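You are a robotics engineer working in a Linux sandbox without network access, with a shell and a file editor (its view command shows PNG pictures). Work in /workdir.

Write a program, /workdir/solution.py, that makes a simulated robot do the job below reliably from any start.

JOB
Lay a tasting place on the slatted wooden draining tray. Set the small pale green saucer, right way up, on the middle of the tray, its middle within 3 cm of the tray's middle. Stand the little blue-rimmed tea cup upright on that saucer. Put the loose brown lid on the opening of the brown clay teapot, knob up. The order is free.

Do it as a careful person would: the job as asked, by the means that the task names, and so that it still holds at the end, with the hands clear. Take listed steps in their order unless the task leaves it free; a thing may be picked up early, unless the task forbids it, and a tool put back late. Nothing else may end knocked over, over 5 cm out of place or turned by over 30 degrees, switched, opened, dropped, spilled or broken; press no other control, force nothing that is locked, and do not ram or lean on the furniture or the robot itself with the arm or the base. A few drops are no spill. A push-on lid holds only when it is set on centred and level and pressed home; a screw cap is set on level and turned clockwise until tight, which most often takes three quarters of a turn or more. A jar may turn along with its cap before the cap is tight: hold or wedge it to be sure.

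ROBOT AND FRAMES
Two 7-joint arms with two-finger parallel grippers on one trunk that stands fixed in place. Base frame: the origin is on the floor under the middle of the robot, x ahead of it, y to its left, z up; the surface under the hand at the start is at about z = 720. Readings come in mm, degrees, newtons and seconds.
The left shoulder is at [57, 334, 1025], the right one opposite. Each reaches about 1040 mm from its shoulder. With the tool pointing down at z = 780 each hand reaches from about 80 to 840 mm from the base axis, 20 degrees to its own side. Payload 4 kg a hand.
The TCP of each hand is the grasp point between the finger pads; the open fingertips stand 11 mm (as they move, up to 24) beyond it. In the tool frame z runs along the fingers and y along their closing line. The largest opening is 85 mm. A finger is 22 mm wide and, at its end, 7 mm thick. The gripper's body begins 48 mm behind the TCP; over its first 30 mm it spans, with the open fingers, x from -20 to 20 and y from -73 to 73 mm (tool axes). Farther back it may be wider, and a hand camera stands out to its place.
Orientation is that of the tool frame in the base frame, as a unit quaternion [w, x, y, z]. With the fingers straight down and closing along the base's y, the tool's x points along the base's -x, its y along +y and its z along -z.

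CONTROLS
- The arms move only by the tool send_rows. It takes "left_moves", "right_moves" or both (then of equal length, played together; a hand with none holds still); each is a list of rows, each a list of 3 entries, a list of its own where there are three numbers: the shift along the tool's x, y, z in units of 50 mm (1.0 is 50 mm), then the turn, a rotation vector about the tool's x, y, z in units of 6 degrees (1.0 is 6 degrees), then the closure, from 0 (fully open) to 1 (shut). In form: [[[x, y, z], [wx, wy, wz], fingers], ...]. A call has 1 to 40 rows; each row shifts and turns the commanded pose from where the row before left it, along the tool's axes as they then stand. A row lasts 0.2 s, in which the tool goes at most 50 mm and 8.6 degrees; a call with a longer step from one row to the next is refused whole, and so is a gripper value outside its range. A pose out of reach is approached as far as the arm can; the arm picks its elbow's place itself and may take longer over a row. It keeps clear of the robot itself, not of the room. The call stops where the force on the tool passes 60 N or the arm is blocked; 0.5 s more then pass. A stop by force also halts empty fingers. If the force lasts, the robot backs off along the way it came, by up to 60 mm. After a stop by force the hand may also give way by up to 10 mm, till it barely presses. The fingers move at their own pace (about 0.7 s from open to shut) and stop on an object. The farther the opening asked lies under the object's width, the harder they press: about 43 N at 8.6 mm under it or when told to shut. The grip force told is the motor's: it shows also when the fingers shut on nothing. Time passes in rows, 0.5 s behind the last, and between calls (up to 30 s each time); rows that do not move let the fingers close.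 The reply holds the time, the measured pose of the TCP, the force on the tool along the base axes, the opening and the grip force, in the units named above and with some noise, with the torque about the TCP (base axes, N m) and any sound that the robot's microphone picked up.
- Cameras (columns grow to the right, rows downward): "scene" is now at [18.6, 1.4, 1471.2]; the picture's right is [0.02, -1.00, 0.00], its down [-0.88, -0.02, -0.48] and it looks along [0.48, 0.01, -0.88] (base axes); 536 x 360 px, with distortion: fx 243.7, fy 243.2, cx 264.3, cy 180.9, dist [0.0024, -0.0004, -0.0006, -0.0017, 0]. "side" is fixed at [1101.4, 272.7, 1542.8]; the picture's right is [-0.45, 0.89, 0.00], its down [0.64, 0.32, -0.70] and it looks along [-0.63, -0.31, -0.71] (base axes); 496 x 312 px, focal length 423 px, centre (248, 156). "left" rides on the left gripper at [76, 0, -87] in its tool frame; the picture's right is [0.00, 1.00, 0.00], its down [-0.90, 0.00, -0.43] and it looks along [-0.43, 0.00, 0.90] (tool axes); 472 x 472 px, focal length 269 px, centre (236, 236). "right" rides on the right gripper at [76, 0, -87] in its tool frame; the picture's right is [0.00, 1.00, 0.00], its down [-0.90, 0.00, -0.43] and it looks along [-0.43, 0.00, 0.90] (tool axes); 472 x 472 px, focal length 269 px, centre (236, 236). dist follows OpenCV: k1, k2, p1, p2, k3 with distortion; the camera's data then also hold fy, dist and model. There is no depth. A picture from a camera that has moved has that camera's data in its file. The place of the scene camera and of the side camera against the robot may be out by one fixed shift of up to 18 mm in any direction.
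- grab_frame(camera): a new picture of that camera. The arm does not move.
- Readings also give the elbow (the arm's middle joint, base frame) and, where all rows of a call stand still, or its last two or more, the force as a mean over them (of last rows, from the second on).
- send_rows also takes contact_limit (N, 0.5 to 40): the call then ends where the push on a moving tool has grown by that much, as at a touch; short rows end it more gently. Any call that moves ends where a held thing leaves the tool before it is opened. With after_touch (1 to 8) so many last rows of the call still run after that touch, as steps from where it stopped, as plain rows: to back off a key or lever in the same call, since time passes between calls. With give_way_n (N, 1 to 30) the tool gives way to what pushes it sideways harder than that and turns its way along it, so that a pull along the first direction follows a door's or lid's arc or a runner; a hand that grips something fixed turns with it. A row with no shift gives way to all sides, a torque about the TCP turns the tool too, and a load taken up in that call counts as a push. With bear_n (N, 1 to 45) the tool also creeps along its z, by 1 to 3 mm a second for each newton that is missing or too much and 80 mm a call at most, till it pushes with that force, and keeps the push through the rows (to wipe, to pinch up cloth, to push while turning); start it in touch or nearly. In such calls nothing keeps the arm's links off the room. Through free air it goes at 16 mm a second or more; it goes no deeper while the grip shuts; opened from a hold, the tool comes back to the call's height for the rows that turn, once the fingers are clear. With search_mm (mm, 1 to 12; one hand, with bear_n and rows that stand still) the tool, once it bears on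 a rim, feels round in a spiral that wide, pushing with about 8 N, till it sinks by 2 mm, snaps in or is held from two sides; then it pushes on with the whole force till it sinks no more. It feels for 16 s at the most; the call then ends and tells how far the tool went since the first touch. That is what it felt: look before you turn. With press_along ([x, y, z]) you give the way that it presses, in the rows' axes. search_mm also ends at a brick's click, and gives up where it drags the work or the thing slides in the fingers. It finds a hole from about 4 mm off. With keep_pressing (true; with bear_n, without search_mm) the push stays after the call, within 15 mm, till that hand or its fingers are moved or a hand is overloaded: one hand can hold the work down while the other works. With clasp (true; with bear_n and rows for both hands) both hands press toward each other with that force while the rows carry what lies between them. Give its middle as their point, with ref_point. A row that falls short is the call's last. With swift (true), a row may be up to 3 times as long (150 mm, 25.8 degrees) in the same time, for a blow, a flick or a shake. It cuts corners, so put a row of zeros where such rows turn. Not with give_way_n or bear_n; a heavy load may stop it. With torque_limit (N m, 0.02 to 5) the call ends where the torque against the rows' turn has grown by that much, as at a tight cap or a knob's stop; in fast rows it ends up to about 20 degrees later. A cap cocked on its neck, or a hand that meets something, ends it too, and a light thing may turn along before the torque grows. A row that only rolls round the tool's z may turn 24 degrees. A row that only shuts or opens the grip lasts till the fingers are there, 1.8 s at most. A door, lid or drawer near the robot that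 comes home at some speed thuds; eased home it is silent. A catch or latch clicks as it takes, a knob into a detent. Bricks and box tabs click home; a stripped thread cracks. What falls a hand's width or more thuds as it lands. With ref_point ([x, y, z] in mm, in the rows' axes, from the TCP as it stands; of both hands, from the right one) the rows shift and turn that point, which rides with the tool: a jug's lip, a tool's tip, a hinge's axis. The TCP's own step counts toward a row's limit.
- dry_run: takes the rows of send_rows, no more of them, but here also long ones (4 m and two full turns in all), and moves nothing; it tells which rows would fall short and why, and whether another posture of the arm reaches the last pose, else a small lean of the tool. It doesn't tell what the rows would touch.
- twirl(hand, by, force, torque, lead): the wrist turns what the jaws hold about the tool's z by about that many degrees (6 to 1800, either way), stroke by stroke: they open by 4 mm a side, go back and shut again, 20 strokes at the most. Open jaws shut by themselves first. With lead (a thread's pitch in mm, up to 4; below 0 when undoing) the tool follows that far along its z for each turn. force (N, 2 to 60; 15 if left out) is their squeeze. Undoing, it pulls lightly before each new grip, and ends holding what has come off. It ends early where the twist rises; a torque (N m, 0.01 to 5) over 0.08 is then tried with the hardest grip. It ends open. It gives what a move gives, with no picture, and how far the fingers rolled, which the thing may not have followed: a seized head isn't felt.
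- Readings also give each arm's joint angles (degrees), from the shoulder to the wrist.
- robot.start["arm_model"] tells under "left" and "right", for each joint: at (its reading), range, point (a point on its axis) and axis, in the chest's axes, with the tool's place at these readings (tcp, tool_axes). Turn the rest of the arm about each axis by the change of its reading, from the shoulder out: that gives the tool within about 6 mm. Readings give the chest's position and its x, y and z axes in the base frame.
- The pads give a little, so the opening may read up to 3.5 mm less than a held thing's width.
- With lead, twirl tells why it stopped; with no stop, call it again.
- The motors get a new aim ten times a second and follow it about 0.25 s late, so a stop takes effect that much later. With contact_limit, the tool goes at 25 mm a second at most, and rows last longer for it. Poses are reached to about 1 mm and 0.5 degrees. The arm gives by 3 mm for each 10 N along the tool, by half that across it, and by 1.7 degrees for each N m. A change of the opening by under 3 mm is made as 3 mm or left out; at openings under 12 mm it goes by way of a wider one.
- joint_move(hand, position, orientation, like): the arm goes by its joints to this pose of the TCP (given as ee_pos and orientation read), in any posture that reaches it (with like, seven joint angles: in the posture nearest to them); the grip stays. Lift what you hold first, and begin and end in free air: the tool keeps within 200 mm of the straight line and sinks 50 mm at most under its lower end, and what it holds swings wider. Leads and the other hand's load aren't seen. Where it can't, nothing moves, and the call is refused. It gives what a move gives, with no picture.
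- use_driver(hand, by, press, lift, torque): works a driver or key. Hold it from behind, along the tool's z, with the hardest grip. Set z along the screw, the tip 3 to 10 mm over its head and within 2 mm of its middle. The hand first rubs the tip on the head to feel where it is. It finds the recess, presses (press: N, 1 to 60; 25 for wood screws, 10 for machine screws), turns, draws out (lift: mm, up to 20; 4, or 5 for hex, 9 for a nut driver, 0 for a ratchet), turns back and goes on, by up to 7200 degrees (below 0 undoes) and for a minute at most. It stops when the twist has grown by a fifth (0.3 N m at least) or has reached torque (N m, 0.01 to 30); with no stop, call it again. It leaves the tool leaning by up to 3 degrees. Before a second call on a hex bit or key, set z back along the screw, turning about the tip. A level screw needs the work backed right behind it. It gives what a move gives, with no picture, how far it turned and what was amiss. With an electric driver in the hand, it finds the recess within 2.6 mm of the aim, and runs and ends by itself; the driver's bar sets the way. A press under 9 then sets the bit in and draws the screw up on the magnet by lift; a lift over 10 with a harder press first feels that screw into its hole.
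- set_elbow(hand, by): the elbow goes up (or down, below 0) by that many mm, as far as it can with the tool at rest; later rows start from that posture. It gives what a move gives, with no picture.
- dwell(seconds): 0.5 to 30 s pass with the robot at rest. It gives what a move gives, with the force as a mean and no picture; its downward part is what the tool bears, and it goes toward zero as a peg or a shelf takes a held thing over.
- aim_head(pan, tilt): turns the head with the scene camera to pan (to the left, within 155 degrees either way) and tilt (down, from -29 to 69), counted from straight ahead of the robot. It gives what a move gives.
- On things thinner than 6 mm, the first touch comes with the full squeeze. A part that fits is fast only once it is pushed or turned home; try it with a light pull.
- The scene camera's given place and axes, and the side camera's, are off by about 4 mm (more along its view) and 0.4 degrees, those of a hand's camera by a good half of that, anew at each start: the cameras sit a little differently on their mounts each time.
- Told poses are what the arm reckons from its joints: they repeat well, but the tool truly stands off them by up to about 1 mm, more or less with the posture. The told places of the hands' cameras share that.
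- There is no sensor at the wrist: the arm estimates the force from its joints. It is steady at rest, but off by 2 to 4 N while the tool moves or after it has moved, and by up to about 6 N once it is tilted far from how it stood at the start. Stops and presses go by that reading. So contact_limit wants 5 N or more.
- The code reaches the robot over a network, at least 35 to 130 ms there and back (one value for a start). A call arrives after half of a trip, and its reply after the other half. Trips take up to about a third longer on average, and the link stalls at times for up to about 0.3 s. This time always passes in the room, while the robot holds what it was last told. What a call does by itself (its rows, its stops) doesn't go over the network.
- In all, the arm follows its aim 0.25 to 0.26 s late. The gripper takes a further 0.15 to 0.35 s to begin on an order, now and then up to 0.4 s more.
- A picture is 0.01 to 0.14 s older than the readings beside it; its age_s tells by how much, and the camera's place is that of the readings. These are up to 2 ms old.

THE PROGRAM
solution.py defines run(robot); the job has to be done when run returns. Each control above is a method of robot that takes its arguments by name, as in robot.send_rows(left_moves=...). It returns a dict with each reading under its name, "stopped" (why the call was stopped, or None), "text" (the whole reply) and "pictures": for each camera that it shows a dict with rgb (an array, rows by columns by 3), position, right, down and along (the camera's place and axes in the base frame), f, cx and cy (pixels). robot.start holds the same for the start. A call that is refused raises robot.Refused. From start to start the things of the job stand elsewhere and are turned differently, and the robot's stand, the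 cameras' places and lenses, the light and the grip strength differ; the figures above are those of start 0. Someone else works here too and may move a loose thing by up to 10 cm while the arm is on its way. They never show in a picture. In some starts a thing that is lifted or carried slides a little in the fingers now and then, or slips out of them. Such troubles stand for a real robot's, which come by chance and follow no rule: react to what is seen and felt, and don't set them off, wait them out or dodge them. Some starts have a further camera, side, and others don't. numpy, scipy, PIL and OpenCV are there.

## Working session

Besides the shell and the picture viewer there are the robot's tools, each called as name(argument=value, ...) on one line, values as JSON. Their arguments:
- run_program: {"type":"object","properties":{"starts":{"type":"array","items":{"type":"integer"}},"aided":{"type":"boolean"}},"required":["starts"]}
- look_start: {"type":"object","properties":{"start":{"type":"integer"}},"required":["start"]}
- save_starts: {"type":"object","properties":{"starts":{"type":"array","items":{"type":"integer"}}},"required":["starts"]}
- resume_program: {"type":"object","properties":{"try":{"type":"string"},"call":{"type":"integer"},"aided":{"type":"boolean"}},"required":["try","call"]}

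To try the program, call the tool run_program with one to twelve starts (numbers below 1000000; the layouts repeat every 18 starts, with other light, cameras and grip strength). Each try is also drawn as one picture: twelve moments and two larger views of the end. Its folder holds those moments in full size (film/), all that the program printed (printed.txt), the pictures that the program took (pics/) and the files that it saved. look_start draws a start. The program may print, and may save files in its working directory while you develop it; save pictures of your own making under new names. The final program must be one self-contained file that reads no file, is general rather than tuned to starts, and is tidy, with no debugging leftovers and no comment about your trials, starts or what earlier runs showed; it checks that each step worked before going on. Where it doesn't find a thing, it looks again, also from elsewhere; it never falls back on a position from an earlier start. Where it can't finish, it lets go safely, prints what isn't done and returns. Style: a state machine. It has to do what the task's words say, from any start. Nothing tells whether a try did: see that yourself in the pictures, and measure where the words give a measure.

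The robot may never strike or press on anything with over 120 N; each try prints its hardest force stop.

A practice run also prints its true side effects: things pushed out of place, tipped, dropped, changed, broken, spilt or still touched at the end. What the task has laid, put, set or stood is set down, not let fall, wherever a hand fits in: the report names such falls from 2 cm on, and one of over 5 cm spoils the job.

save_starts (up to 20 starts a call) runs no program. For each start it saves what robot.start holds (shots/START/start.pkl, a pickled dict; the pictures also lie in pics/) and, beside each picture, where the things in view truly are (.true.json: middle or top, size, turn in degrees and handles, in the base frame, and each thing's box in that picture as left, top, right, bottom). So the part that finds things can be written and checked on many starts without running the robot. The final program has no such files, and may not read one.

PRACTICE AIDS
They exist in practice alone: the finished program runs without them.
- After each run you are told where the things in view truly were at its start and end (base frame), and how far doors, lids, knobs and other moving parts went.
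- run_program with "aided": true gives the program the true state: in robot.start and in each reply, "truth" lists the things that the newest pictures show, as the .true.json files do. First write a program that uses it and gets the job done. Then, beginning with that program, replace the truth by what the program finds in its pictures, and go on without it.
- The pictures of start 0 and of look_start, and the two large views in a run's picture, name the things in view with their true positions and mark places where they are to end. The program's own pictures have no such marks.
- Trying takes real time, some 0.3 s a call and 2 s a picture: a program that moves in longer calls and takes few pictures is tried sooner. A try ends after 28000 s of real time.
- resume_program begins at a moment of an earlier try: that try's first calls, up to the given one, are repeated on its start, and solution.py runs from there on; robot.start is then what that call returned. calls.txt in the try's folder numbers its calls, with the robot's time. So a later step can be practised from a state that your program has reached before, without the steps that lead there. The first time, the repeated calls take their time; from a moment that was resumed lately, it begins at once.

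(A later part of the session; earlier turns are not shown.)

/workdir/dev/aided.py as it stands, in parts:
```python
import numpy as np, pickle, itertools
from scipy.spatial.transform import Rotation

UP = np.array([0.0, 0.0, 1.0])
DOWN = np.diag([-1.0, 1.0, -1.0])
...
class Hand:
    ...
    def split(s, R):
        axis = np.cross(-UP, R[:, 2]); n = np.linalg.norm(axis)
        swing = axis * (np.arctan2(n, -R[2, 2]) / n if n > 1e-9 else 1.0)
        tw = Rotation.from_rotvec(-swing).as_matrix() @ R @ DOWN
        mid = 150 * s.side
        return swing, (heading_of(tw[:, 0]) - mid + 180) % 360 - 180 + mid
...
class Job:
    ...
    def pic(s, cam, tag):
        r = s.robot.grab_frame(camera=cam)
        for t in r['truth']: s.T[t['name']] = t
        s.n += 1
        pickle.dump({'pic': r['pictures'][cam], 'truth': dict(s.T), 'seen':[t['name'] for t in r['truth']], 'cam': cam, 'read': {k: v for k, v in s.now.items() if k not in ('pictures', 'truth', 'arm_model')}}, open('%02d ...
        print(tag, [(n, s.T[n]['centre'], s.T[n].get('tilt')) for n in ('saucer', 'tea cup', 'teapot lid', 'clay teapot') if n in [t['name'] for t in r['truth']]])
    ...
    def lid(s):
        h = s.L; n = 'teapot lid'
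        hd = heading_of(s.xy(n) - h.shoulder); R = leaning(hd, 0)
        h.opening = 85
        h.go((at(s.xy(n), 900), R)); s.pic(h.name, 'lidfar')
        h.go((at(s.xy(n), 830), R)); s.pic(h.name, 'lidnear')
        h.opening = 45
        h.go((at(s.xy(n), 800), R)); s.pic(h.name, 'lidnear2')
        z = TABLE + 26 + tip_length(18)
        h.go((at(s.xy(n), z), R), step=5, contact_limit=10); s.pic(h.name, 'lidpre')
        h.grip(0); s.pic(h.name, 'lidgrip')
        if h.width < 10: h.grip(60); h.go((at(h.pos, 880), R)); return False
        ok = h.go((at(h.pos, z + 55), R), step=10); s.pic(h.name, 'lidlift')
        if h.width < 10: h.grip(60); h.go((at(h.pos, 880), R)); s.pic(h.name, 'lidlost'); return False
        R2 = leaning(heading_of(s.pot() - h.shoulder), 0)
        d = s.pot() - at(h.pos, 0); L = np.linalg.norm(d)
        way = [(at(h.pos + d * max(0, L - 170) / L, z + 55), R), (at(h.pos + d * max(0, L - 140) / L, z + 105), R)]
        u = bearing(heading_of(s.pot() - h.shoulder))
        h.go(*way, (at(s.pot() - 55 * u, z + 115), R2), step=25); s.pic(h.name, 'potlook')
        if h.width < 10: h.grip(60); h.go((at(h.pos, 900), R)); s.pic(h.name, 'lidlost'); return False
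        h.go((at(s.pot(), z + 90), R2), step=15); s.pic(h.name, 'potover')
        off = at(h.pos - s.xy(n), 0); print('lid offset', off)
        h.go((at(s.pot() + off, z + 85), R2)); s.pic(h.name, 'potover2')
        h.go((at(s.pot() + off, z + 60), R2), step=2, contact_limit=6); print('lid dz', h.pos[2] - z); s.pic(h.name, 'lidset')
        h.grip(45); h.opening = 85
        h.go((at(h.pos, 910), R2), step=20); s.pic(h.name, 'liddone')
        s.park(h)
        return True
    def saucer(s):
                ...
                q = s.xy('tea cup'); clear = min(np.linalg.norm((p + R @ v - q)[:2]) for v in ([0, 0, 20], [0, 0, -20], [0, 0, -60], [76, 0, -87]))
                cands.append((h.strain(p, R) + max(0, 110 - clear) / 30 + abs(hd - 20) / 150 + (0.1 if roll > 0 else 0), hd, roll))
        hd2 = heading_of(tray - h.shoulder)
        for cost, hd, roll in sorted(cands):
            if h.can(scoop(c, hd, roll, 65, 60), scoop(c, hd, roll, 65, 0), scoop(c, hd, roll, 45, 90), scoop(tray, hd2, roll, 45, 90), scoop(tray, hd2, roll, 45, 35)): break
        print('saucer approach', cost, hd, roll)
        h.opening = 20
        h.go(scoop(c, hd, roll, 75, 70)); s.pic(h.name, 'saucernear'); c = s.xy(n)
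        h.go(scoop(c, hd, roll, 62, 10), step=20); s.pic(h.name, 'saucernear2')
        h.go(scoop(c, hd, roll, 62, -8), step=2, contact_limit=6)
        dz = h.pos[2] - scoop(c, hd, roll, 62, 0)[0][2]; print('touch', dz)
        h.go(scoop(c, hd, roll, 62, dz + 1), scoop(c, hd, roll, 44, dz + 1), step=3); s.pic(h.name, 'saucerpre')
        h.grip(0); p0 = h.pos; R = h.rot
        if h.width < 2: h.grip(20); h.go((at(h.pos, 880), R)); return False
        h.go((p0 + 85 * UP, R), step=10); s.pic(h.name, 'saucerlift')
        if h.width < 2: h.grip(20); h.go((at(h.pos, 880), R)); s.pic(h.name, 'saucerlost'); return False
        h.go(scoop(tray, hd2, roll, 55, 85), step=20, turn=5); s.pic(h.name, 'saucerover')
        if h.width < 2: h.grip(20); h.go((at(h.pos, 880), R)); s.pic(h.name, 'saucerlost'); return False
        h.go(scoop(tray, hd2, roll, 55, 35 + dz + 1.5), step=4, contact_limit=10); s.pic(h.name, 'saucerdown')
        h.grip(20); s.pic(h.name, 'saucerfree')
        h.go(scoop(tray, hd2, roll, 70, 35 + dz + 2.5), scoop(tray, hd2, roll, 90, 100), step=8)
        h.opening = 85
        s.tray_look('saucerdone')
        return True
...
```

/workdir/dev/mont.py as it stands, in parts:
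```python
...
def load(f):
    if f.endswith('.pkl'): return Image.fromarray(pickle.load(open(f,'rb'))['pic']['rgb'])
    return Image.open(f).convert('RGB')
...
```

View /workdir/pics/m.png

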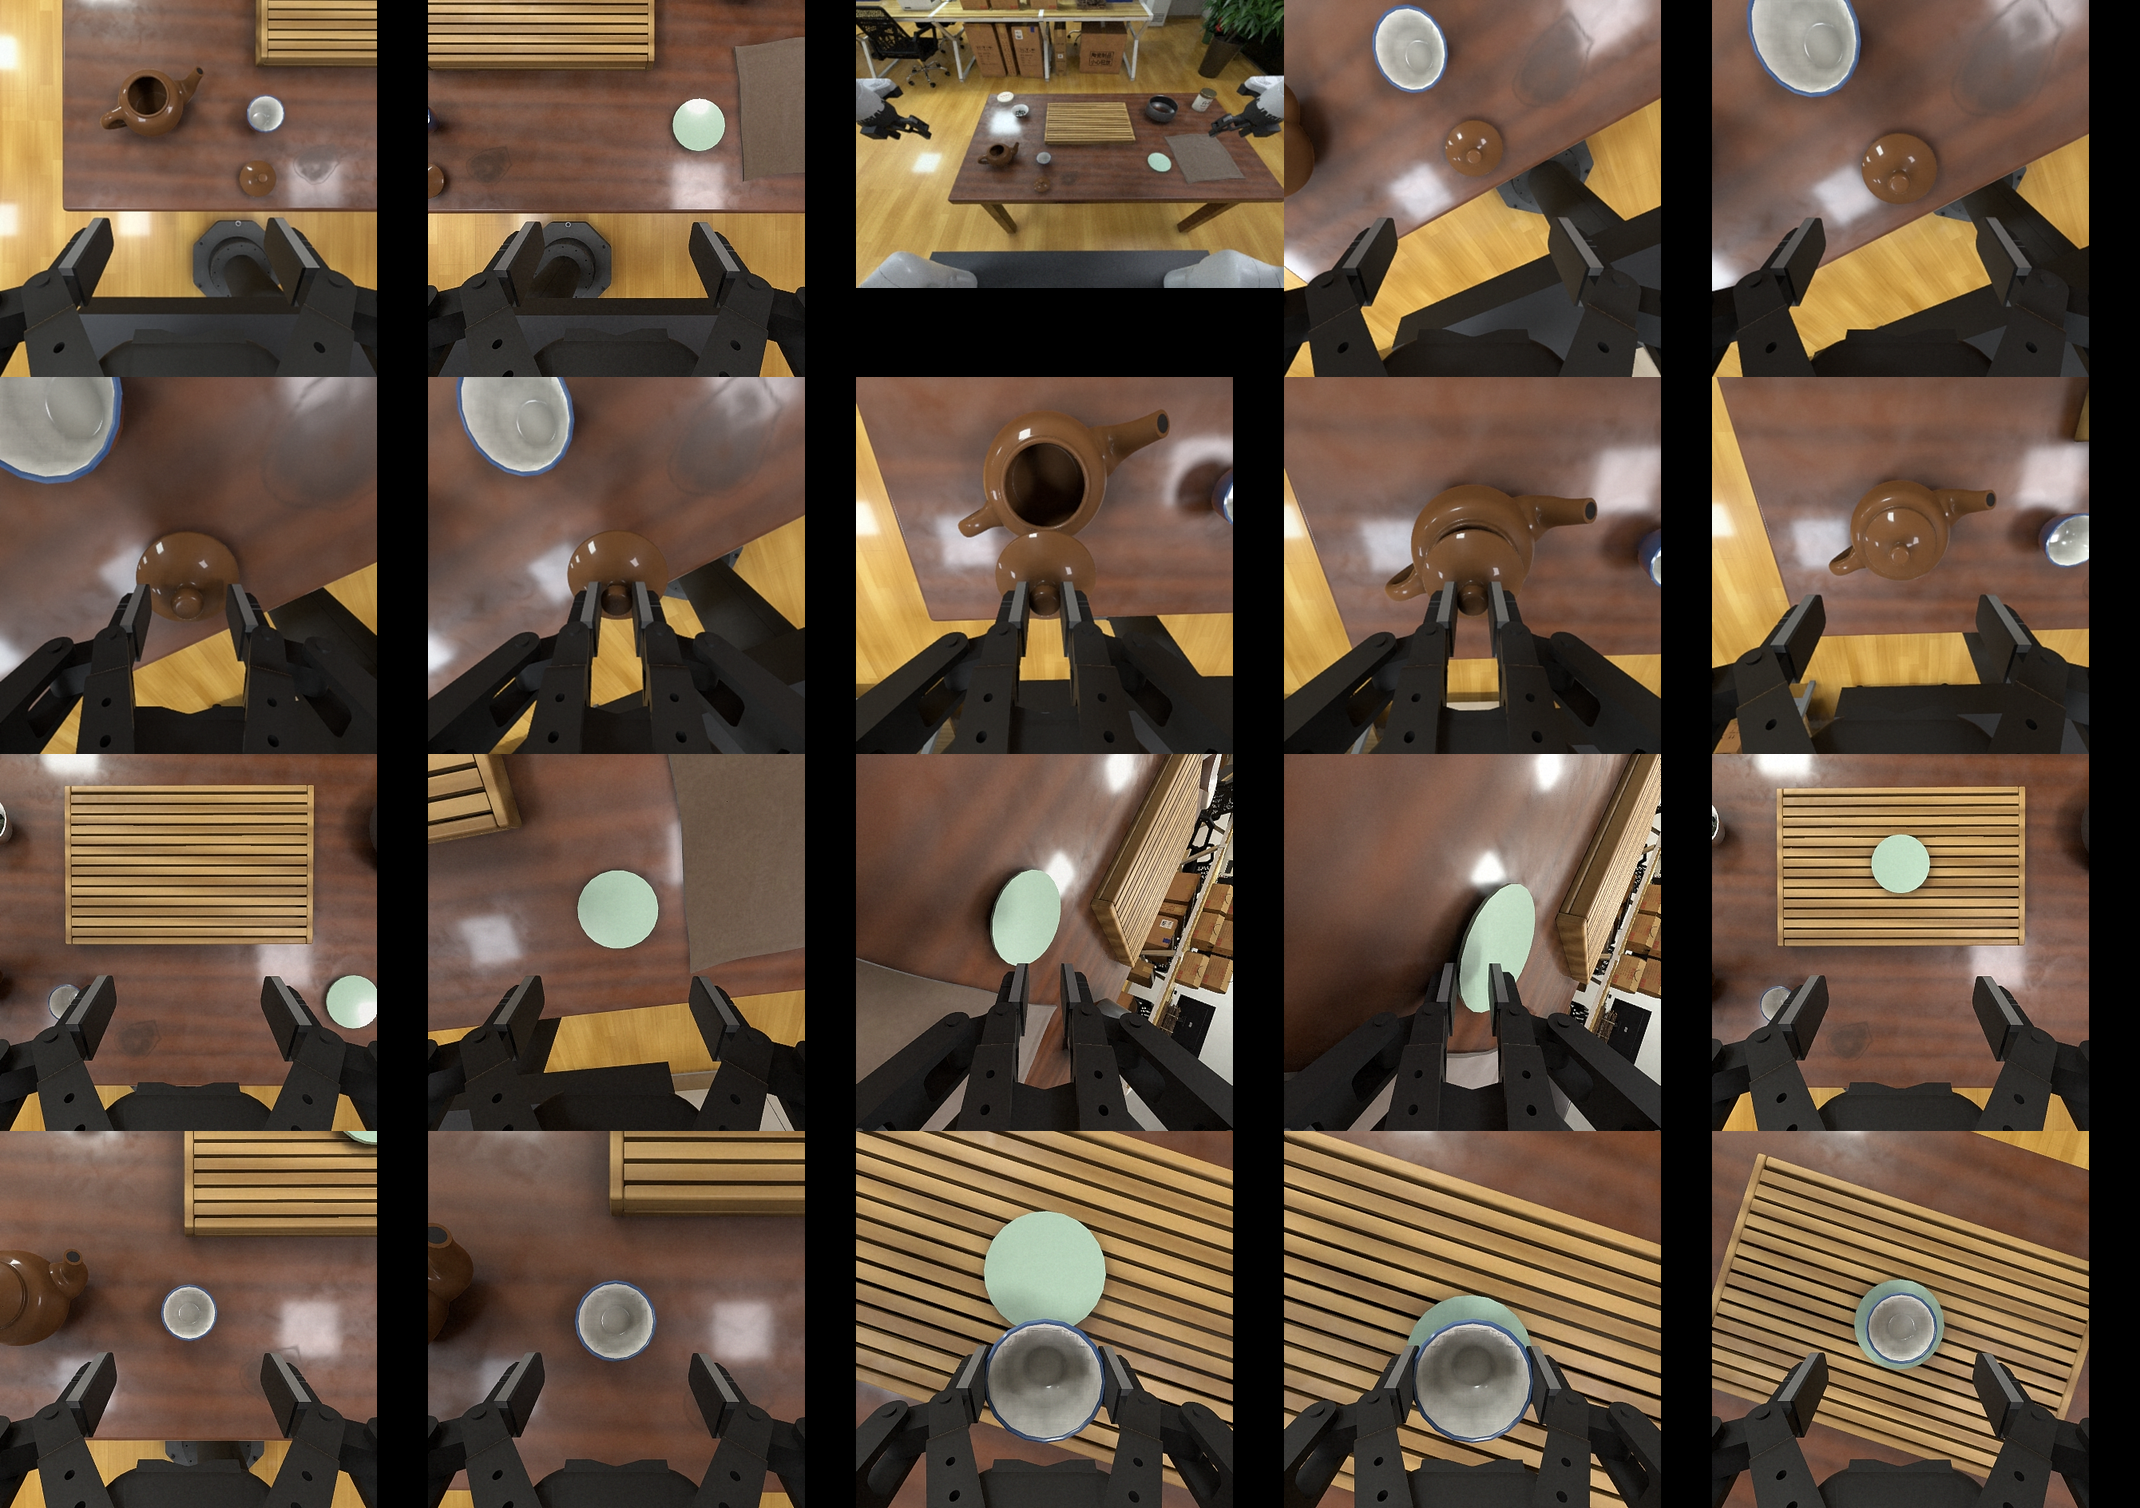

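```bash
cd /workdir; python3 - <<'E'
s=open('dev/aided.py').read()
s=s.replace("import numpy as np, pickle, itertools","import numpy as np, pickle, itertools\nLOG=open('log.txt','w')\nimport builtins\ndef print(*a): builtins.print(*a,file=LOG,flush=True)")
for t in ('lidnear2','potover2','saucerfree','cupgrip','lidgrip','saucernear2'):
    s=s.replace("; s.pic(h.name, '%s')"%t,"")
open('dev/aided.py','w').write(s)
E
cp dev/aided.py solution.py
```

```text
(no output)
```

run_program(starts=[1,2,3,4,5,6,7,8,9,10,11,12], aided=true)

```text
start 1: the program ran to its end; ended at 107 s after 71 calls; force stops 0; side effects: none; picture: runs/007_start1/film.png
truly, at the start (base frame, mm): saucer middle [414.0, -250.0, 726.0], turned -51.0 degrees; slatted tea tray top top [639.0, -50.0, 755.0], turned -90.0 degrees; tea cup middle [419.0, -85.0, 741.0], turned 68.0 degrees; teapot lid middle [417.0, 54.0, 740.0], turned 4.0 degrees; clay teapot middle [427.0, 332.0, 760.0], turned 90.0 degrees; slatted tea tray middle [639.0, -50.0, 737.0], turned -90.0 degrees; leaf dish middle [719.0, 320.0, 738.0], turned -90.0 degrees
truly, at the end (base frame, mm): saucer middle [639.0, -51.0, 761.0], turned -115.0 degrees; slatted tea tray top top [639.0, -50.0, 755.0], turned -90.0 degrees; tea cup middle [639.0, -52.0, 788.0], turned 34.0 degrees; teapot lid middle [426.0, 335.0, 809.0], turned 41.0 degrees; clay teapot middle [427.0, 332.0, 760.0], turned 90.0 degrees; tea cloth middle [562.0, -571.0, 723.0], its own corners [[414.0, -450.0, 723.0], [438.0, -709.0, 724.0], [700.0, -689.0, 724.0], [676.0, -430.0, 726.0]], 100% lying open

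start 2: the program ran to its end; ended at 113 s after 81 calls; force stops 0; side effects: none; picture: runs/007_start2/film.png
truly, at the start (base frame, mm): saucer middle [578.0, -127.0, 726.0], turned 7.0 degrees; slatted tea tray top top [826.0, -50.0, 755.0], turned -90.0 degrees; tea cup middle [496.0, 95.0, 741.0], turned -144.0 degrees; teapot lid middle [602.0, 102.0, 740.0], turned -10.0 degrees; clay teapot middle [485.0, 355.0, 760.0], turned 159.0 degrees; slatted tea tray middle [826.0, -50.0, 737.0], turned -90.0 degrees
truly, at the end (base frame, mm): saucer middle [826.0, -49.0, 761.0], turned -46.0 degrees; slatted tea tray top top [826.0, -50.0, 755.0], turned -90.0 degrees; tea cup middle [827.0, -49.0, 788.0], turned -124.0 degrees; teapot lid middle [482.0, 356.0, 809.0], turned 15.0 degrees; clay teapot middle [485.0, 355.0, 760.0], turned 159.0 degrees; tea cloth middle [612.0, -571.0, 723.0], its own corners [[464.0, -450.0, 723.0], [488.0, -709.0, 724.0], [750.0, -689.0, 724.0], [726.0, -430.0, 726.0]], 100% lying open

start 3: the program ran to its end; ended at 159 s after 160 calls; force stops 0; side effects: saucer was let fall 4 cm into its place; picture: runs/007_start3/film.png
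truly, at the start (base frame, mm): saucer middle [449.0, -335.0, 726.0], turned 99.0 degrees; slatted tea tray top top [700.0, -231.0, 755.0], turned -90.0 degrees; tea cup middle [471.0, -452.0, 741.0], turned 96.0 degrees; teapot lid middle [471.0, -75.0, 740.0], turned 10.0 degrees; clay teapot middle [495.0, 321.0, 760.0], turned -94.0 degrees; leaf dish middle [780.0, 139.0, 738.0], turned -90.0 degrees; slatted tea tray middle [700.0, -231.0, 737.0], turned -90.0 degrees; tea cloth middle [562.0, -671.0, 723.0], its own corners [[414.0, -550.0, 723.0], [438.0, -809.0, 724.0], [700.0, -788.0, 724.0], [676.0, -530.0, 726.0]], 100% lying open
truly, at the end (base frame, mm): saucer middle [494.0, -294.0, 726.0], turned 96.0 degrees; slatted tea tray top top [700.0, -231.0, 755.0], turned -90.0 degrees; tea cup middle [496.0, -301.0, 753.0], turned 110.0 degrees; teapot lid middle [495.0, 316.0, 809.0], turned 52.0 degrees; clay teapot middle [495.0, 321.0, 760.0], turned -94.0 degrees; tea cloth middle [562.0, -671.0, 723.0], its own corners [[414.0, -550.0, 723.0], [438.0, -809.0, 724.0], [700.0, -788.0, 724.0], [676.0, -530.0, 726.0]], 100% lying open

start 4: the program ran to its end; ended at 113 s after 81 calls; force stops 0; side effects: none; picture: runs/007_start4/film.png
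truly, at the start (base frame, mm): saucer middle [638.0, -403.0, 726.0], turned 28.0 degrees; slatted tea tray top top [746.0, -100.0, 755.0], turned -90.0 degrees; tea cup middle [406.0, -122.0, 741.0], turned -158.0 degrees; teapot lid middle [429.0, 46.0, 740.0], turned 83.0 degrees; clay teapot middle [608.0, 341.0, 760.0], turned -139.0 degrees; slatted tea tray middle [746.0, -100.0, 737.0], turned -90.0 degrees
truly, at the end (base frame, mm): saucer middle [746.0, -101.0, 761.0], turned 16.0 degrees; slatted tea tray top top [746.0, -100.0, 755.0], turned -90.0 degrees; tea cup middle [746.0, -100.0, 788.0], turned 170.0 degrees; teapot lid middle [605.0, 339.0, 809.0], turned 109.0 degrees; clay teapot middle [608.0, 341.0, 760.0], turned -139.0 degrees; tea cloth middle [562.0, -621.0, 723.0], its own corners [[414.0, -500.0, 723.0], [438.0, -759.0, 724.0], [700.0, -738.0, 724.0], [676.0, -480.0, 726.0]], 100% lying open

start 5: the program ran to its end; ended at 126 s after 85 calls; force stops 0; side effects: none; picture: runs/007_start5/film.png
truly, at the start (base frame, mm): saucer middle [412.0, -270.0, 726.0], turned 62.0 degrees; slatted tea tray top top [700.0, 6.0, 755.0], turned -90.0 degrees; tea cup middle [509.0, -49.0, 741.0], turned -172.0 degrees; teapot lid middle [490.0, 217.0, 740.0], turned -26.0 degrees; clay teapot middle [441.0, 396.0, 760.0], turned 152.0 degrees; slatted tea tray middle [700.0, 6.0, 737.0], turned -90.0 degrees; leaf dish middle [780.0, 376.0, 738.0], turned -90.0 degrees
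truly, at the end (base frame, mm): saucer middle [700.0, 5.0, 761.0], turned 1.0 degrees; slatted tea tray top top [700.0, 6.0, 755.0], turned -90.0 degrees; tea cup middle [699.0, 6.0, 788.0], turned 165.0 degrees; teapot lid middle [438.0, 397.0, 809.0], turned -4.0 degrees; clay teapot middle [441.0, 396.0, 760.0], turned 152.0 degrees; tea cloth middle [562.0, -571.0, 723.0], its own corners [[414.0, -450.0, 723.0], [438.0, -709.0, 724.0], [700.0, -688.0, 724.0], [676.0, -430.0, 726.0]], 100% lying open

start 6: the program ran to its end; ended at 119 s after 85 calls; force stops 0; side effects: cup blue tipped; picture: runs/007_start6/film.png
truly, at the start (base frame, mm): saucer middle [494.0, -316.0, 726.0], turned -24.0 degrees; slatted tea tray top top [787.0, -50.0, 755.0], turned -90.0 degrees; tea cup middle [487.0, -86.0, 741.0], turned -34.0 degrees; teapot lid middle [487.0, 271.0, 740.0], turned -95.0 degrees; clay teapot middle [729.0, 421.0, 760.0], turned -88.0 degrees; leaf dish middle [867.0, 320.0, 738.0], turned -90.0 degrees; slatted tea tray middle [787.0, -50.0, 737.0], turned -90.0 degrees
truly, at the end (base frame, mm): saucer middle [788.0, -51.0, 761.0], turned -78.0 degrees; slatted tea tray top top [787.0, -50.0, 755.0], turned -90.0 degrees; tea cup middle [789.0, -55.0, 791.0], turned -21.0 degrees; teapot lid middle [729.0, 418.0, 809.0], turned -80.0 degrees; clay teapot middle [729.0, 421.0, 760.0], turned -88.0 degrees; tea cloth middle [612.0, -571.0, 723.0], its own corners [[464.0, -450.0, 723.0], [488.0, -709.0, 724.0], [750.0, -689.0, 724.0], [726.0, -430.0, 726.0]], 100% lying open

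start 7: the program ran to its end; ended at 135 s after 98 calls; force stops 0; side effects: none; picture: runs/007_start7/film.png
truly, at the start (base frame, mm): saucer middle [447.0, -379.0, 726.0], turned -84.0 degrees; slatted tea tray top top [742.0, -150.0, 755.0], turned -90.0 degrees; tea cup middle [446.0, -55.0, 741.0], turned 113.0 degrees; teapot lid middle [416.0, 184.0, 740.0], turned 148.0 degrees; clay teapot middle [584.0, 277.0, 760.0], turned -59.0 degrees; slatted tea tray middle [742.0, -150.0, 737.0], turned -90.0 degrees; leaf dish middle [822.0, 220.0, 738.0], turned -90.0 degrees
truly, at the end (base frame, mm): saucer middle [742.0, -150.0, 761.0], turned -129.0 degrees; slatted tea tray top top [742.0, -150.0, 755.0], turned -90.0 degrees; tea cup middle [742.0, -149.0, 788.0], turned 140.0 degrees; teapot lid middle [587.0, 274.0, 809.0], turned -178.0 degrees; clay teapot middle [584.0, 277.0, 760.0], turned -59.0 degrees; tea cloth middle [562.0, -671.0, 723.0], its own corners [[414.0, -550.0, 723.0], [438.0, -809.0, 724.0], [700.0, -789.0, 724.0], [676.0, -530.0, 726.0]], 100% lying open

start 8: the program ran to its end; ended at 125 s after 88 calls; force stops 0; side effects: none; picture: runs/007_start8/film.png
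truly, at the start (base frame, mm): saucer middle [450.0, -294.0, 726.0], turned -42.0 degrees; slatted tea tray top top [739.0, -100.0, 755.0], turned -90.0 degrees; tea cup middle [496.0, 101.0, 741.0], turned -12.0 degrees; teapot lid middle [512.0, 6.0, 740.0], turned 86.0 degrees; clay teapot middle [461.0, 268.0, 760.0], turned -136.0 degrees; slatted tea tray middle [739.0, -100.0, 737.0], turned -90.0 degrees; leaf dish middle [819.0, 270.0, 738.0], turned -90.0 degrees
truly, at the end (base frame, mm): saucer middle [739.0, -99.0, 761.0], turned -99.0 degrees; slatted tea tray top top [739.0, -100.0, 755.0], turned -90.0 degrees; tea cup middle [739.0, -99.0, 788.0], turned 7.0 degrees; teapot lid middle [458.0, 267.0, 809.0], turned 112.0 degrees; clay teapot middle [461.0, 268.0, 760.0], turned -136.0 degrees; tea cloth middle [562.0, -621.0, 723.0], its own corners [[414.0, -500.0, 723.0], [438.0, -759.0, 724.0], [700.0, -738.0, 724.0], [676.0, -480.0, 726.0]], 100% lying open

start 9: the program ran to its end; ended at 110 s after 81 calls; force stops 0; side effects: none; picture: runs/007_start9/film.png
truly, at the start (base frame, mm): saucer middle [487.0, -222.0, 726.0], turned -171.0 degrees; slatted tea tray top top [759.0, -50.0, 755.0], turned -90.0 degrees; tea cup middle [474.0, -25.0, 741.0], turned -156.0 degrees; teapot lid middle [389.0, 182.0, 740.0], turned 163.0 degrees; clay teapot middle [561.0, 444.0, 760.0], turned 16.0 degrees; leaf dish middle [839.0, 320.0, 738.0], turned -90.0 degrees
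truly, at the end (base frame, mm): saucer middle [760.0, -50.0, 761.0], turned 137.0 degrees; slatted tea tray top top [759.0, -50.0, 755.0], turned -90.0 degrees; tea cup middle [760.0, -51.0, 788.0], turned -135.0 degrees; teapot lid middle [564.0, 445.0, 809.0], turned -157.0 degrees; clay teapot middle [561.0, 444.0, 760.0], turned 16.0 degrees; tea cloth middle [562.0, -571.0, 723.0], its own corners [[414.0, -450.0, 723.0], [438.0, -709.0, 724.0], [700.0, -688.0, 724.0], [676.0, -430.0, 726.0]], 100% lying open

start 10: the program ran to its end; ended at 127 s after 88 calls; force stops 0; side effects: none; picture: runs/007_start10/film.png
truly, at the start (base frame, mm): saucer middle [488.0, -379.0, 726.0], turned -7.0 degrees; slatted tea tray top top [754.0, -100.0, 755.0], turned -90.0 degrees; tea cup middle [400.0, 106.0, 741.0], turned -30.0 degrees; teapot lid middle [552.0, -99.0, 740.0], turned -148.0 degrees; clay teapot middle [461.0, 282.0, 760.0], turned 104.0 degrees; slatted tea tray middle [754.0, -100.0, 737.0], turned -90.0 degrees; slop bowl middle [840.0, -500.0, 760.0], turned -90.0 degrees
truly, at the end (base frame, mm): saucer middle [753.0, -99.0, 761.0], turned -46.0 degrees; slatted tea tray top top [754.0, -100.0, 755.0], turned -90.0 degrees; tea cup middle [753.0, -98.0, 788.0], turned -11.0 degrees; teapot lid middle [460.0, 286.0, 809.0], turned -113.0 degrees; clay teapot middle [461.0, 282.0, 760.0], turned 104.0 degrees; tea cloth middle [562.0, -621.0, 723.0], its own corners [[414.0, -500.0, 723.0], [438.0, -759.0, 724.0], [700.0, -739.0, 724.0], [676.0, -480.0, 726.0]], 100% lying open

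start 11: the program ran to its end; ended at 101 s after 71 calls; force stops 0; side effects: none; picture: runs/007_start11/film.png
truly, at the start (base frame, mm): saucer middle [405.0, -198.0, 726.0], turned -70.0 degrees; slatted tea tray top top [700.0, -29.0, 755.0], turned -90.0 degrees; tea cup middle [384.0, 3.0, 741.0], turned 76.0 degrees; teapot lid middle [483.0, 164.0, 740.0], turned -52.0 degrees; clay teapot middle [568.0, 400.0, 760.0], turned -166.0 degrees; slatted tea tray middle [700.0, -29.0, 737.0], turned -90.0 degrees; leaf dish middle [780.0, 341.0, 738.0], turned -90.0 degrees
truly, at the end (base frame, mm): saucer middle [698.0, -28.0, 761.0], turned -134.0 degrees; slatted tea tray top top [700.0, -29.0, 755.0], turned -90.0 degrees; tea cup middle [698.0, -28.0, 788.0], turned 31.0 degrees; teapot lid middle [565.0, 400.0, 809.0], turned -18.0 degrees; clay teapot middle [568.0, 400.0, 760.0], turned -166.0 degrees; tea cloth middle [562.0, -621.0, 723.0], its own corners [[414.0, -500.0, 723.0], [438.0, -759.0, 724.0], [700.0, -739.0, 724.0], [676.0, -480.0, 726.0]], 100% lying open

start 12: the program ran to its end; ended at 101 s after 71 calls; force stops 0; side effects: none; picture: runs/007_start12/film.png
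truly, at the start (base frame, mm): saucer middle [434.0, -320.0, 726.0], turned 34.0 degrees; slatted tea tray top top [700.0, -84.0, 755.0], turned -90.0 degrees; tea cup middle [375.0, 17.0, 741.0], turned -92.0 degrees; teapot lid middle [388.0, 176.0, 740.0], turned -55.0 degrees; clay teapot middle [644.0, 293.0, 760.0], turned 95.0 degrees; slatted tea tray middle [700.0, -84.0, 737.0], turned -90.0 degrees; leaf dish middle [780.0, 286.0, 738.0], turned -90.0 degrees
truly, at the end (base frame, mm): saucer middle [701.0, -86.0, 761.0], turned -21.0 degrees; slatted tea tray top top [700.0, -84.0, 755.0], turned -90.0 degrees; tea cup middle [701.0, -85.0, 788.0], turned -70.0 degrees; teapot lid middle [644.0, 296.0, 809.0], turned -33.0 degrees; clay teapot middle [644.0, 293.0, 760.0], turned 95.0 degrees; tea cloth middle [562.0, -671.0, 723.0], its own corners [[414.0, -550.0, 723.0], [438.0, -809.0, 724.0], [700.0, -789.0, 724.0], [676.0, -530.0, 726.0]], 100% lying open
```

```bash
cd /workdir; cat > dev/ana.py <<'E'
import pickle,glob,sys,numpy as np
from scipy.spatial.transform import Rotation as Rot
np.set_printoptions(precision=1,suppress=True)
for d in sys.argv[1:]:
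    print('==',d)
    prev={}
    for f in sorted(glob.glob(d+'/*.pkl')):
        x=pickle.load(open(f,'rb')); tag=f.split('/')[-1][3:-4]; h=x['cam']
        n={'lid':'teapot lid','pot':'teapot lid','sau':'saucer','cup':'tea cup'}.get(tag[:3])
        for m in ('teapot lid','saucer','tea cup','clay teapot','slatted tea tray'):
            if m in x['truth']:
                c=np.array(x['truth'][m]['centre'])
                if m in prev and np.linalg.norm(c-prev[m])>7 and (m!=n or tag.endswith(('far','near','pre','lost'))): print('     MOVED',m,prev[m],c,'tilt',x['truth'][m]['tilt'],'at',tag)
                prev[m]=c
        if n and tag.endswith(('lift','over','look','over2','set','lost')):
            t=x['truth'][n]; r=x['read']; R=Rot.from_quat(r[h+'_orientation'],scalar_first=True).as_matrix()
            print('  %s %s t%d w%.1f'%(tag,R.T@(np.array(t['centre'])-r[h+'_ee_pos']),t['tilt'],r[h+'_width']),end=';' if not tag.endswith(('set','lost','saucerover')) else '\n')
E
python3 dev/ana.py runs/007_start{1,2,3,4,5,6,7,8,9,10,11,12}; grep -h 'stopped' runs/007_*/log.txt | grep -v 'force on the tool changed' | cut -c1-250
```

```text
== runs/007_start1
  lidlift [ 0.3  0.2 30.7] t0 w19.6;  potlook [ 0.7  0.3 30.7] t0 w19.6;  potover [ 0.6  0.2 30.5] t0 w19.6;  lidset [ 0.3  0.4 30.4] t0 w19.6
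  saucerlift [ 0.3  3.2 67.2] t31 w4.3;  saucerover [-0.3  2.6 67. ] t32 w4.3
  cuplift [-8.4  0.3 17.4] t0 w60.5;  cupover [-8.7 -0.2 17.5] t0 w60.5;  cupover2 [-8.4  0.6 18.3] t0 w60.5;  cupset [-8.3  0.6 18.4] t0 w60.5
== runs/007_start2
     MOVED teapot lid [602. 102. 740.] [609. 159. 740.] tilt 0 at lidpre
  lidlift [-1.3  0.8 30.9] t0 w19.2;  potlook [-0.3 -0.6 30.2] t0 w19.2;  potover [-0.4  0.8 30.2] t0 w19.2;  lidset [-0.4  0.9 30.2] t0 w19.2
  saucerlift [ 1.4  6.4 68.9] t27 w4.3;  saucerover [ 1.1  6.  68.2] t28 w4.3
  cuplift [-9.7 -0.2 15.2] t0 w64.3;  cupover [-10.   -0.1  16.6] t0 w64.3;  cupover2 [-9.5 -0.6 16. ] t0 w64.3;  cupset [-10.8  -0.1  16.2] t0 w64.3
== runs/007_start3
  lidlift [-0.3 -0.2 31.1] t0 w19.6;  potlook [-0.4  0.9 33. ] t3 w19.9;  potover [-0.8  0.5 33.5] t3 w19.9;  lidset [-0.4  0.1 32.9] t2 w19.9
  saucerlift [-1.2  4.8 66.9] t29 w4.3;  saucerover [ 25.6 -92.9  58.1] t0 w0.0
  saucerlost [  30.  -125.5   90.5] t0 w19.9
  saucerlift [  3.9 -37.9  94.1] t0 w0.0;  saucerlost [  4.2 -88.1 135. ] t0 w19.9
  saucerlift [ -0.5 -54.7  92.3] t0 w0.0;  saucerlost [  0.1 -95.8 125.5] t0 w19.9
  cuplift [-10.7  -0.1  15.5] t2 w60.4;  cupover [-9.9 -1.  15.1] t2 w60.4;  cupover2 [-9.3 -0.4 14.7] t3 w60.4;  cupset [-9.8 -0.5 16.1] t2 w60.4
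== runs/007_start4
     MOVED teapot lid [429.  46. 740.] [438. 139. 740.] tilt 0 at lidpre
  lidlift [-0.8 -0.8 33.3] t2 w19.9;  potlook [-0.3 -0.7 32.9] t2 w19.6;  potover [-0.1 -0.6 33.9] t1 w19.6;  lidset [-0.6 -0.2 33.7] t0 w19.6
  saucerlift [-0.3  5.8 68.8] t28 w4.5;  saucerover [ 0.2  1.3 68.8] t33 w3.8
  cuplift [-10.1  -0.2  15.8] t0 w60.9;  cupover [-10.8  -1.9  15.6] t0 w60.9;  cupover2 [-10.8  -1.   15.5] t1 w60.9;  cupset [-11.7  -0.7  15.7] t0 w60.9
== runs/007_start5
  lidlift [-1.1 -0.2 30.4] t0 w19.7;  potlook [-0.1  0.  32.2] t1 w19.1;  potover [ 0.  -0.2 31.9] t1 w19.1;  lidset [-0.4 -0.5 32.1] t0 w19.1
     MOVED saucer [ 412. -270.  726.] [ 455. -301.  734.] tilt 20 at saucerpre
     MOVED saucer [ 455. -301.  734.] [ 460. -300.  726.] tilt 0 at tray
  saucerlift [-1.2  6.2 66.7] t27 w4.3;  saucerover [-1.4  5.2 67. ] t28 w4.3
  cuplift [-8.9  0.  16.9] t0 w64.7;  cupover [-8.4 -0.7 17. ] t1 w64.1;  cupover2 [-9.2 -0.5 17.2] t1 w64.1;  cupset [-8.8 -0.3 17.4] t0 w64.1
== runs/007_start6
  lidlift [ 0.1  0.1 29.7] t0 w19.6;  potlook [-0.4 -0.8 29.7] t0 w19.6;  potover [ 0.2 -0.4 29.9] t0 w19.6;  lidset [ 0.2 -0.9 29.3] t0 w19.6
  saucerlift [-0.4  4.2 66.8] t30 w4.4;  saucerover [-0.5  4.5 67.7] t30 w4.4
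  cuplift [-17.5 -25.6  74.3] t56 w17.6;     MOVED tea cup [508. -66. 745.] [515. -69. 744.] tilt 61 at cuplost
  cuplost [-36.2 -24.3 133. ] t61 w85.2
  cuplift [-6.9  6.3 13.4] t59 w64.7;  cupover [-7.1  6.7 14. ] t60 w64.7;  cupover2 [-7.7  6.5 13.8] t60 w64.7;  cupset [-6.9  6.4 13.6] t59 w64.7
== runs/007_start7
     MOVED teapot lid [416. 184. 740.] [399. 119. 740.] tilt 0 at lidpre
  lidlift [ 0.7  0.6 30.3] t1 w20.1;  potlook [ 0.6  0.7 30.3] t0 w19.7;  potover [ 0.2  0.4 29.7] t0 w19.7;  lidset [ 1.   0.2 30.3] t0 w19.7
  saucerlift [  0.4 -18.2  91.3] t0 w0.0;  saucerlost [  0.2 -80.8 144.1] t0 w20.1
  saucerlift [-0.2  3.7 67.4] t31 w4.4;  saucerover [ 0.2  2.9 67.9] t32 w4.4
  cuplift [-7.6  0.2 17.9] t1 w64.9;  cupover [-7.9  0.2 18.5] t1 w64.9;  cupover2 [-8.1 -0.3 18.2] t1 w64.9;  cupset [-8.1  0.6 18.4] t0 w64.9
== runs/007_start8
  lidlift [-0.8  0.1 29.8] t0 w20.1;  potlook [-1.2  0.4 30.1] t0 w20.1;  potover [-1.   0.4 30.1] t0 w20.1;  lidset [-1.2 -0.2 29.7] t0 w20.1
  saucerlift [  0.1 -66.1  88.7] t0 w0.0;  saucerlost [   0.1 -101.3  119.1] t0 w20.1
  saucerlift [ 0.3  5.7 67.2] t27 w4.4;  saucerover [ 1.5  5.8 66.9] t29 w4.4
  cuplift [-8.  -0.  17.4] t1 w63.9;  cupover [-8.7 -0.2 18.1] t1 w63.9;  cupover2 [-8.2  0.7 17.3] t0 w63.9;  cupset [-8.3  0.7 18.4] t1 w63.9
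== runs/007_start9
     MOVED teapot lid [389. 182. 740.] [437. 138. 740.] tilt 0 at lidpre
  lidlift [ 0.8 -0.5 30.5] t0 w19.5;  potlook [ 0.3  0.5 30.2] t1 w19.5;  potover [ 0.5 -0.2 30.3] t0 w19.5;  lidset [ 0.8 -0.4 30.1] t0 w19.5
  saucerlift [ 1.5  6.5 66. ] t27 w4.5;  saucerover [ 0.8  6.9 66.5] t27 w4.5
  cuplift [-7.3  0.8 18.2] t0 w60.8;  cupover [-8.2  1.1 17.6] t0 w60.8;  cupover2 [-7.9  1.7 17.3] t0 w60.8;  cupset [-8.2  1.  17.9] t0 w60.8
== runs/007_start10
  lidlift [-0.2 -0.4 30. ] t0 w19.2;  potlook [-0.3 -0.6 29.6] t0 w19.2;  potover [-0.2 -0.4 29.9] t0 w19.2;  lidset [-0.6 -0.4 30.3] t0 w19.2
  saucerlift [  0.9 -39.9 101.8] t0 w0.0;  saucerlost [  0.7 -85.3 139.1] t0 w20.0
  saucerlift [ 0.6  6.2 66.9] t28 w4.4;  saucerover [ 1.8  4.3 67.4] t29 w4.4
  cuplift [-7.2 -0.3 17.4] t0 w63.2;  cupover [-7.  -0.6 16.6] t0 w63.2;  cupover2 [-8.3 -0.7 17.5] t0 w63.2;  cupset [-8.1 -0.2 17.8] t0 w63.2
== runs/007_start11
  lidlift [ 0.4  0.7 30. ] t0 w20.1;  potlook [-0.   0.7 30.1] t0 w20.1;  potover [-0.4 -0.  29.2] t0 w19.8;  lidset [-0.2  0.1 29.1] t0 w19.8
  saucerlift [ 1.6  9.1 67.6] t24 w4.6;  saucerover [ 1.2  5.4 67.6] t29 w4.2
  cuplift [-7.9 -0.4 16.9] t0 w63.1;  cupover [-8.8  0.3 17.1] t1 w63.1;  cupover2 [-8.8 -0.  17.6] t0 w63.1;  cupset [-8.9  0.6 17.4] t0 w63.1
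== runs/007_start12
  lidlift [-0.   0.2 30.4] t0 w20.0;  potlook [-0.7 -0.5 30. ] t1 w20.0;  potover [-0.1 -0.4 30.6] t1 w20.0;  lidset [ 0.1 -0.2 30.2] t0 w20.0
  saucerlift [-1.2  3.9 68.9] t30 w4.4;  saucerover [-2.1  1.8 68.3] t31 w4.4
  cuplift [-7.9  0.1 17.7] t1 w65.5;  cupover [-8.4 -0.  17.3] t0 w65.5;  cupover2 [-8.1  0.4 17.6] t0 w65.5;  cupset [-9.3  0.4 17.9] t0 w65.5
  go right 57.7 [ 462.3 -422.6  822. ] err 11.5 F [-2.9, 0.7, 1.6] w 0.0 stopped in row 8 (right hand): the held thing left the tool; the commanded pose is now the measured one  []
  go right 47.2 [ 538.6 -297.9  833.8] err 114.6 F [-3.5, -0.2, 0.5] w 0.0 stopped in row 8 (right hand): the held thing left the tool; the commanded pose is now the measured one  []
  go right 73.6 [ 473.7 -318.2  815.5] err 18.9 F [-1.2, 0.3, -1.6] w 0.0 stopped in row 8 (right hand): the held thing left the tool; the commanded pose is now the measured one  []
  go right 97.3 [ 468.5 -318.9  827.2] err 6.8 F [-0.7, 0.2, -0.5] w 0.0 stopped in row 9 (right hand): the held thing left the tool; the commanded pose is now the measured one  []
  go right 88.0 [486.4 -86.7 819.7] err 1.0 F [0.4, 2.5, -1.0] w 17.6 stopped in row 6 (right hand): the held thing left the tool; the commanded pose is now the measured one  []
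  go right 65.0 [ 421.4 -422.7  798.7] err 35.1 F [1.3, -1.8, -0.5] w 0.0 stopped in row 6 (right hand): the held thing left the tool; the commanded pose is now the measured one  []
  go right 57.8 [ 436.  -343.4  833.7] err 0.6 F [-2.4, -1.5, -5.5] w 0.0 stopped in row 9 (right hand): the held thing left the tool; the commanded pose is now the measured one  []
```

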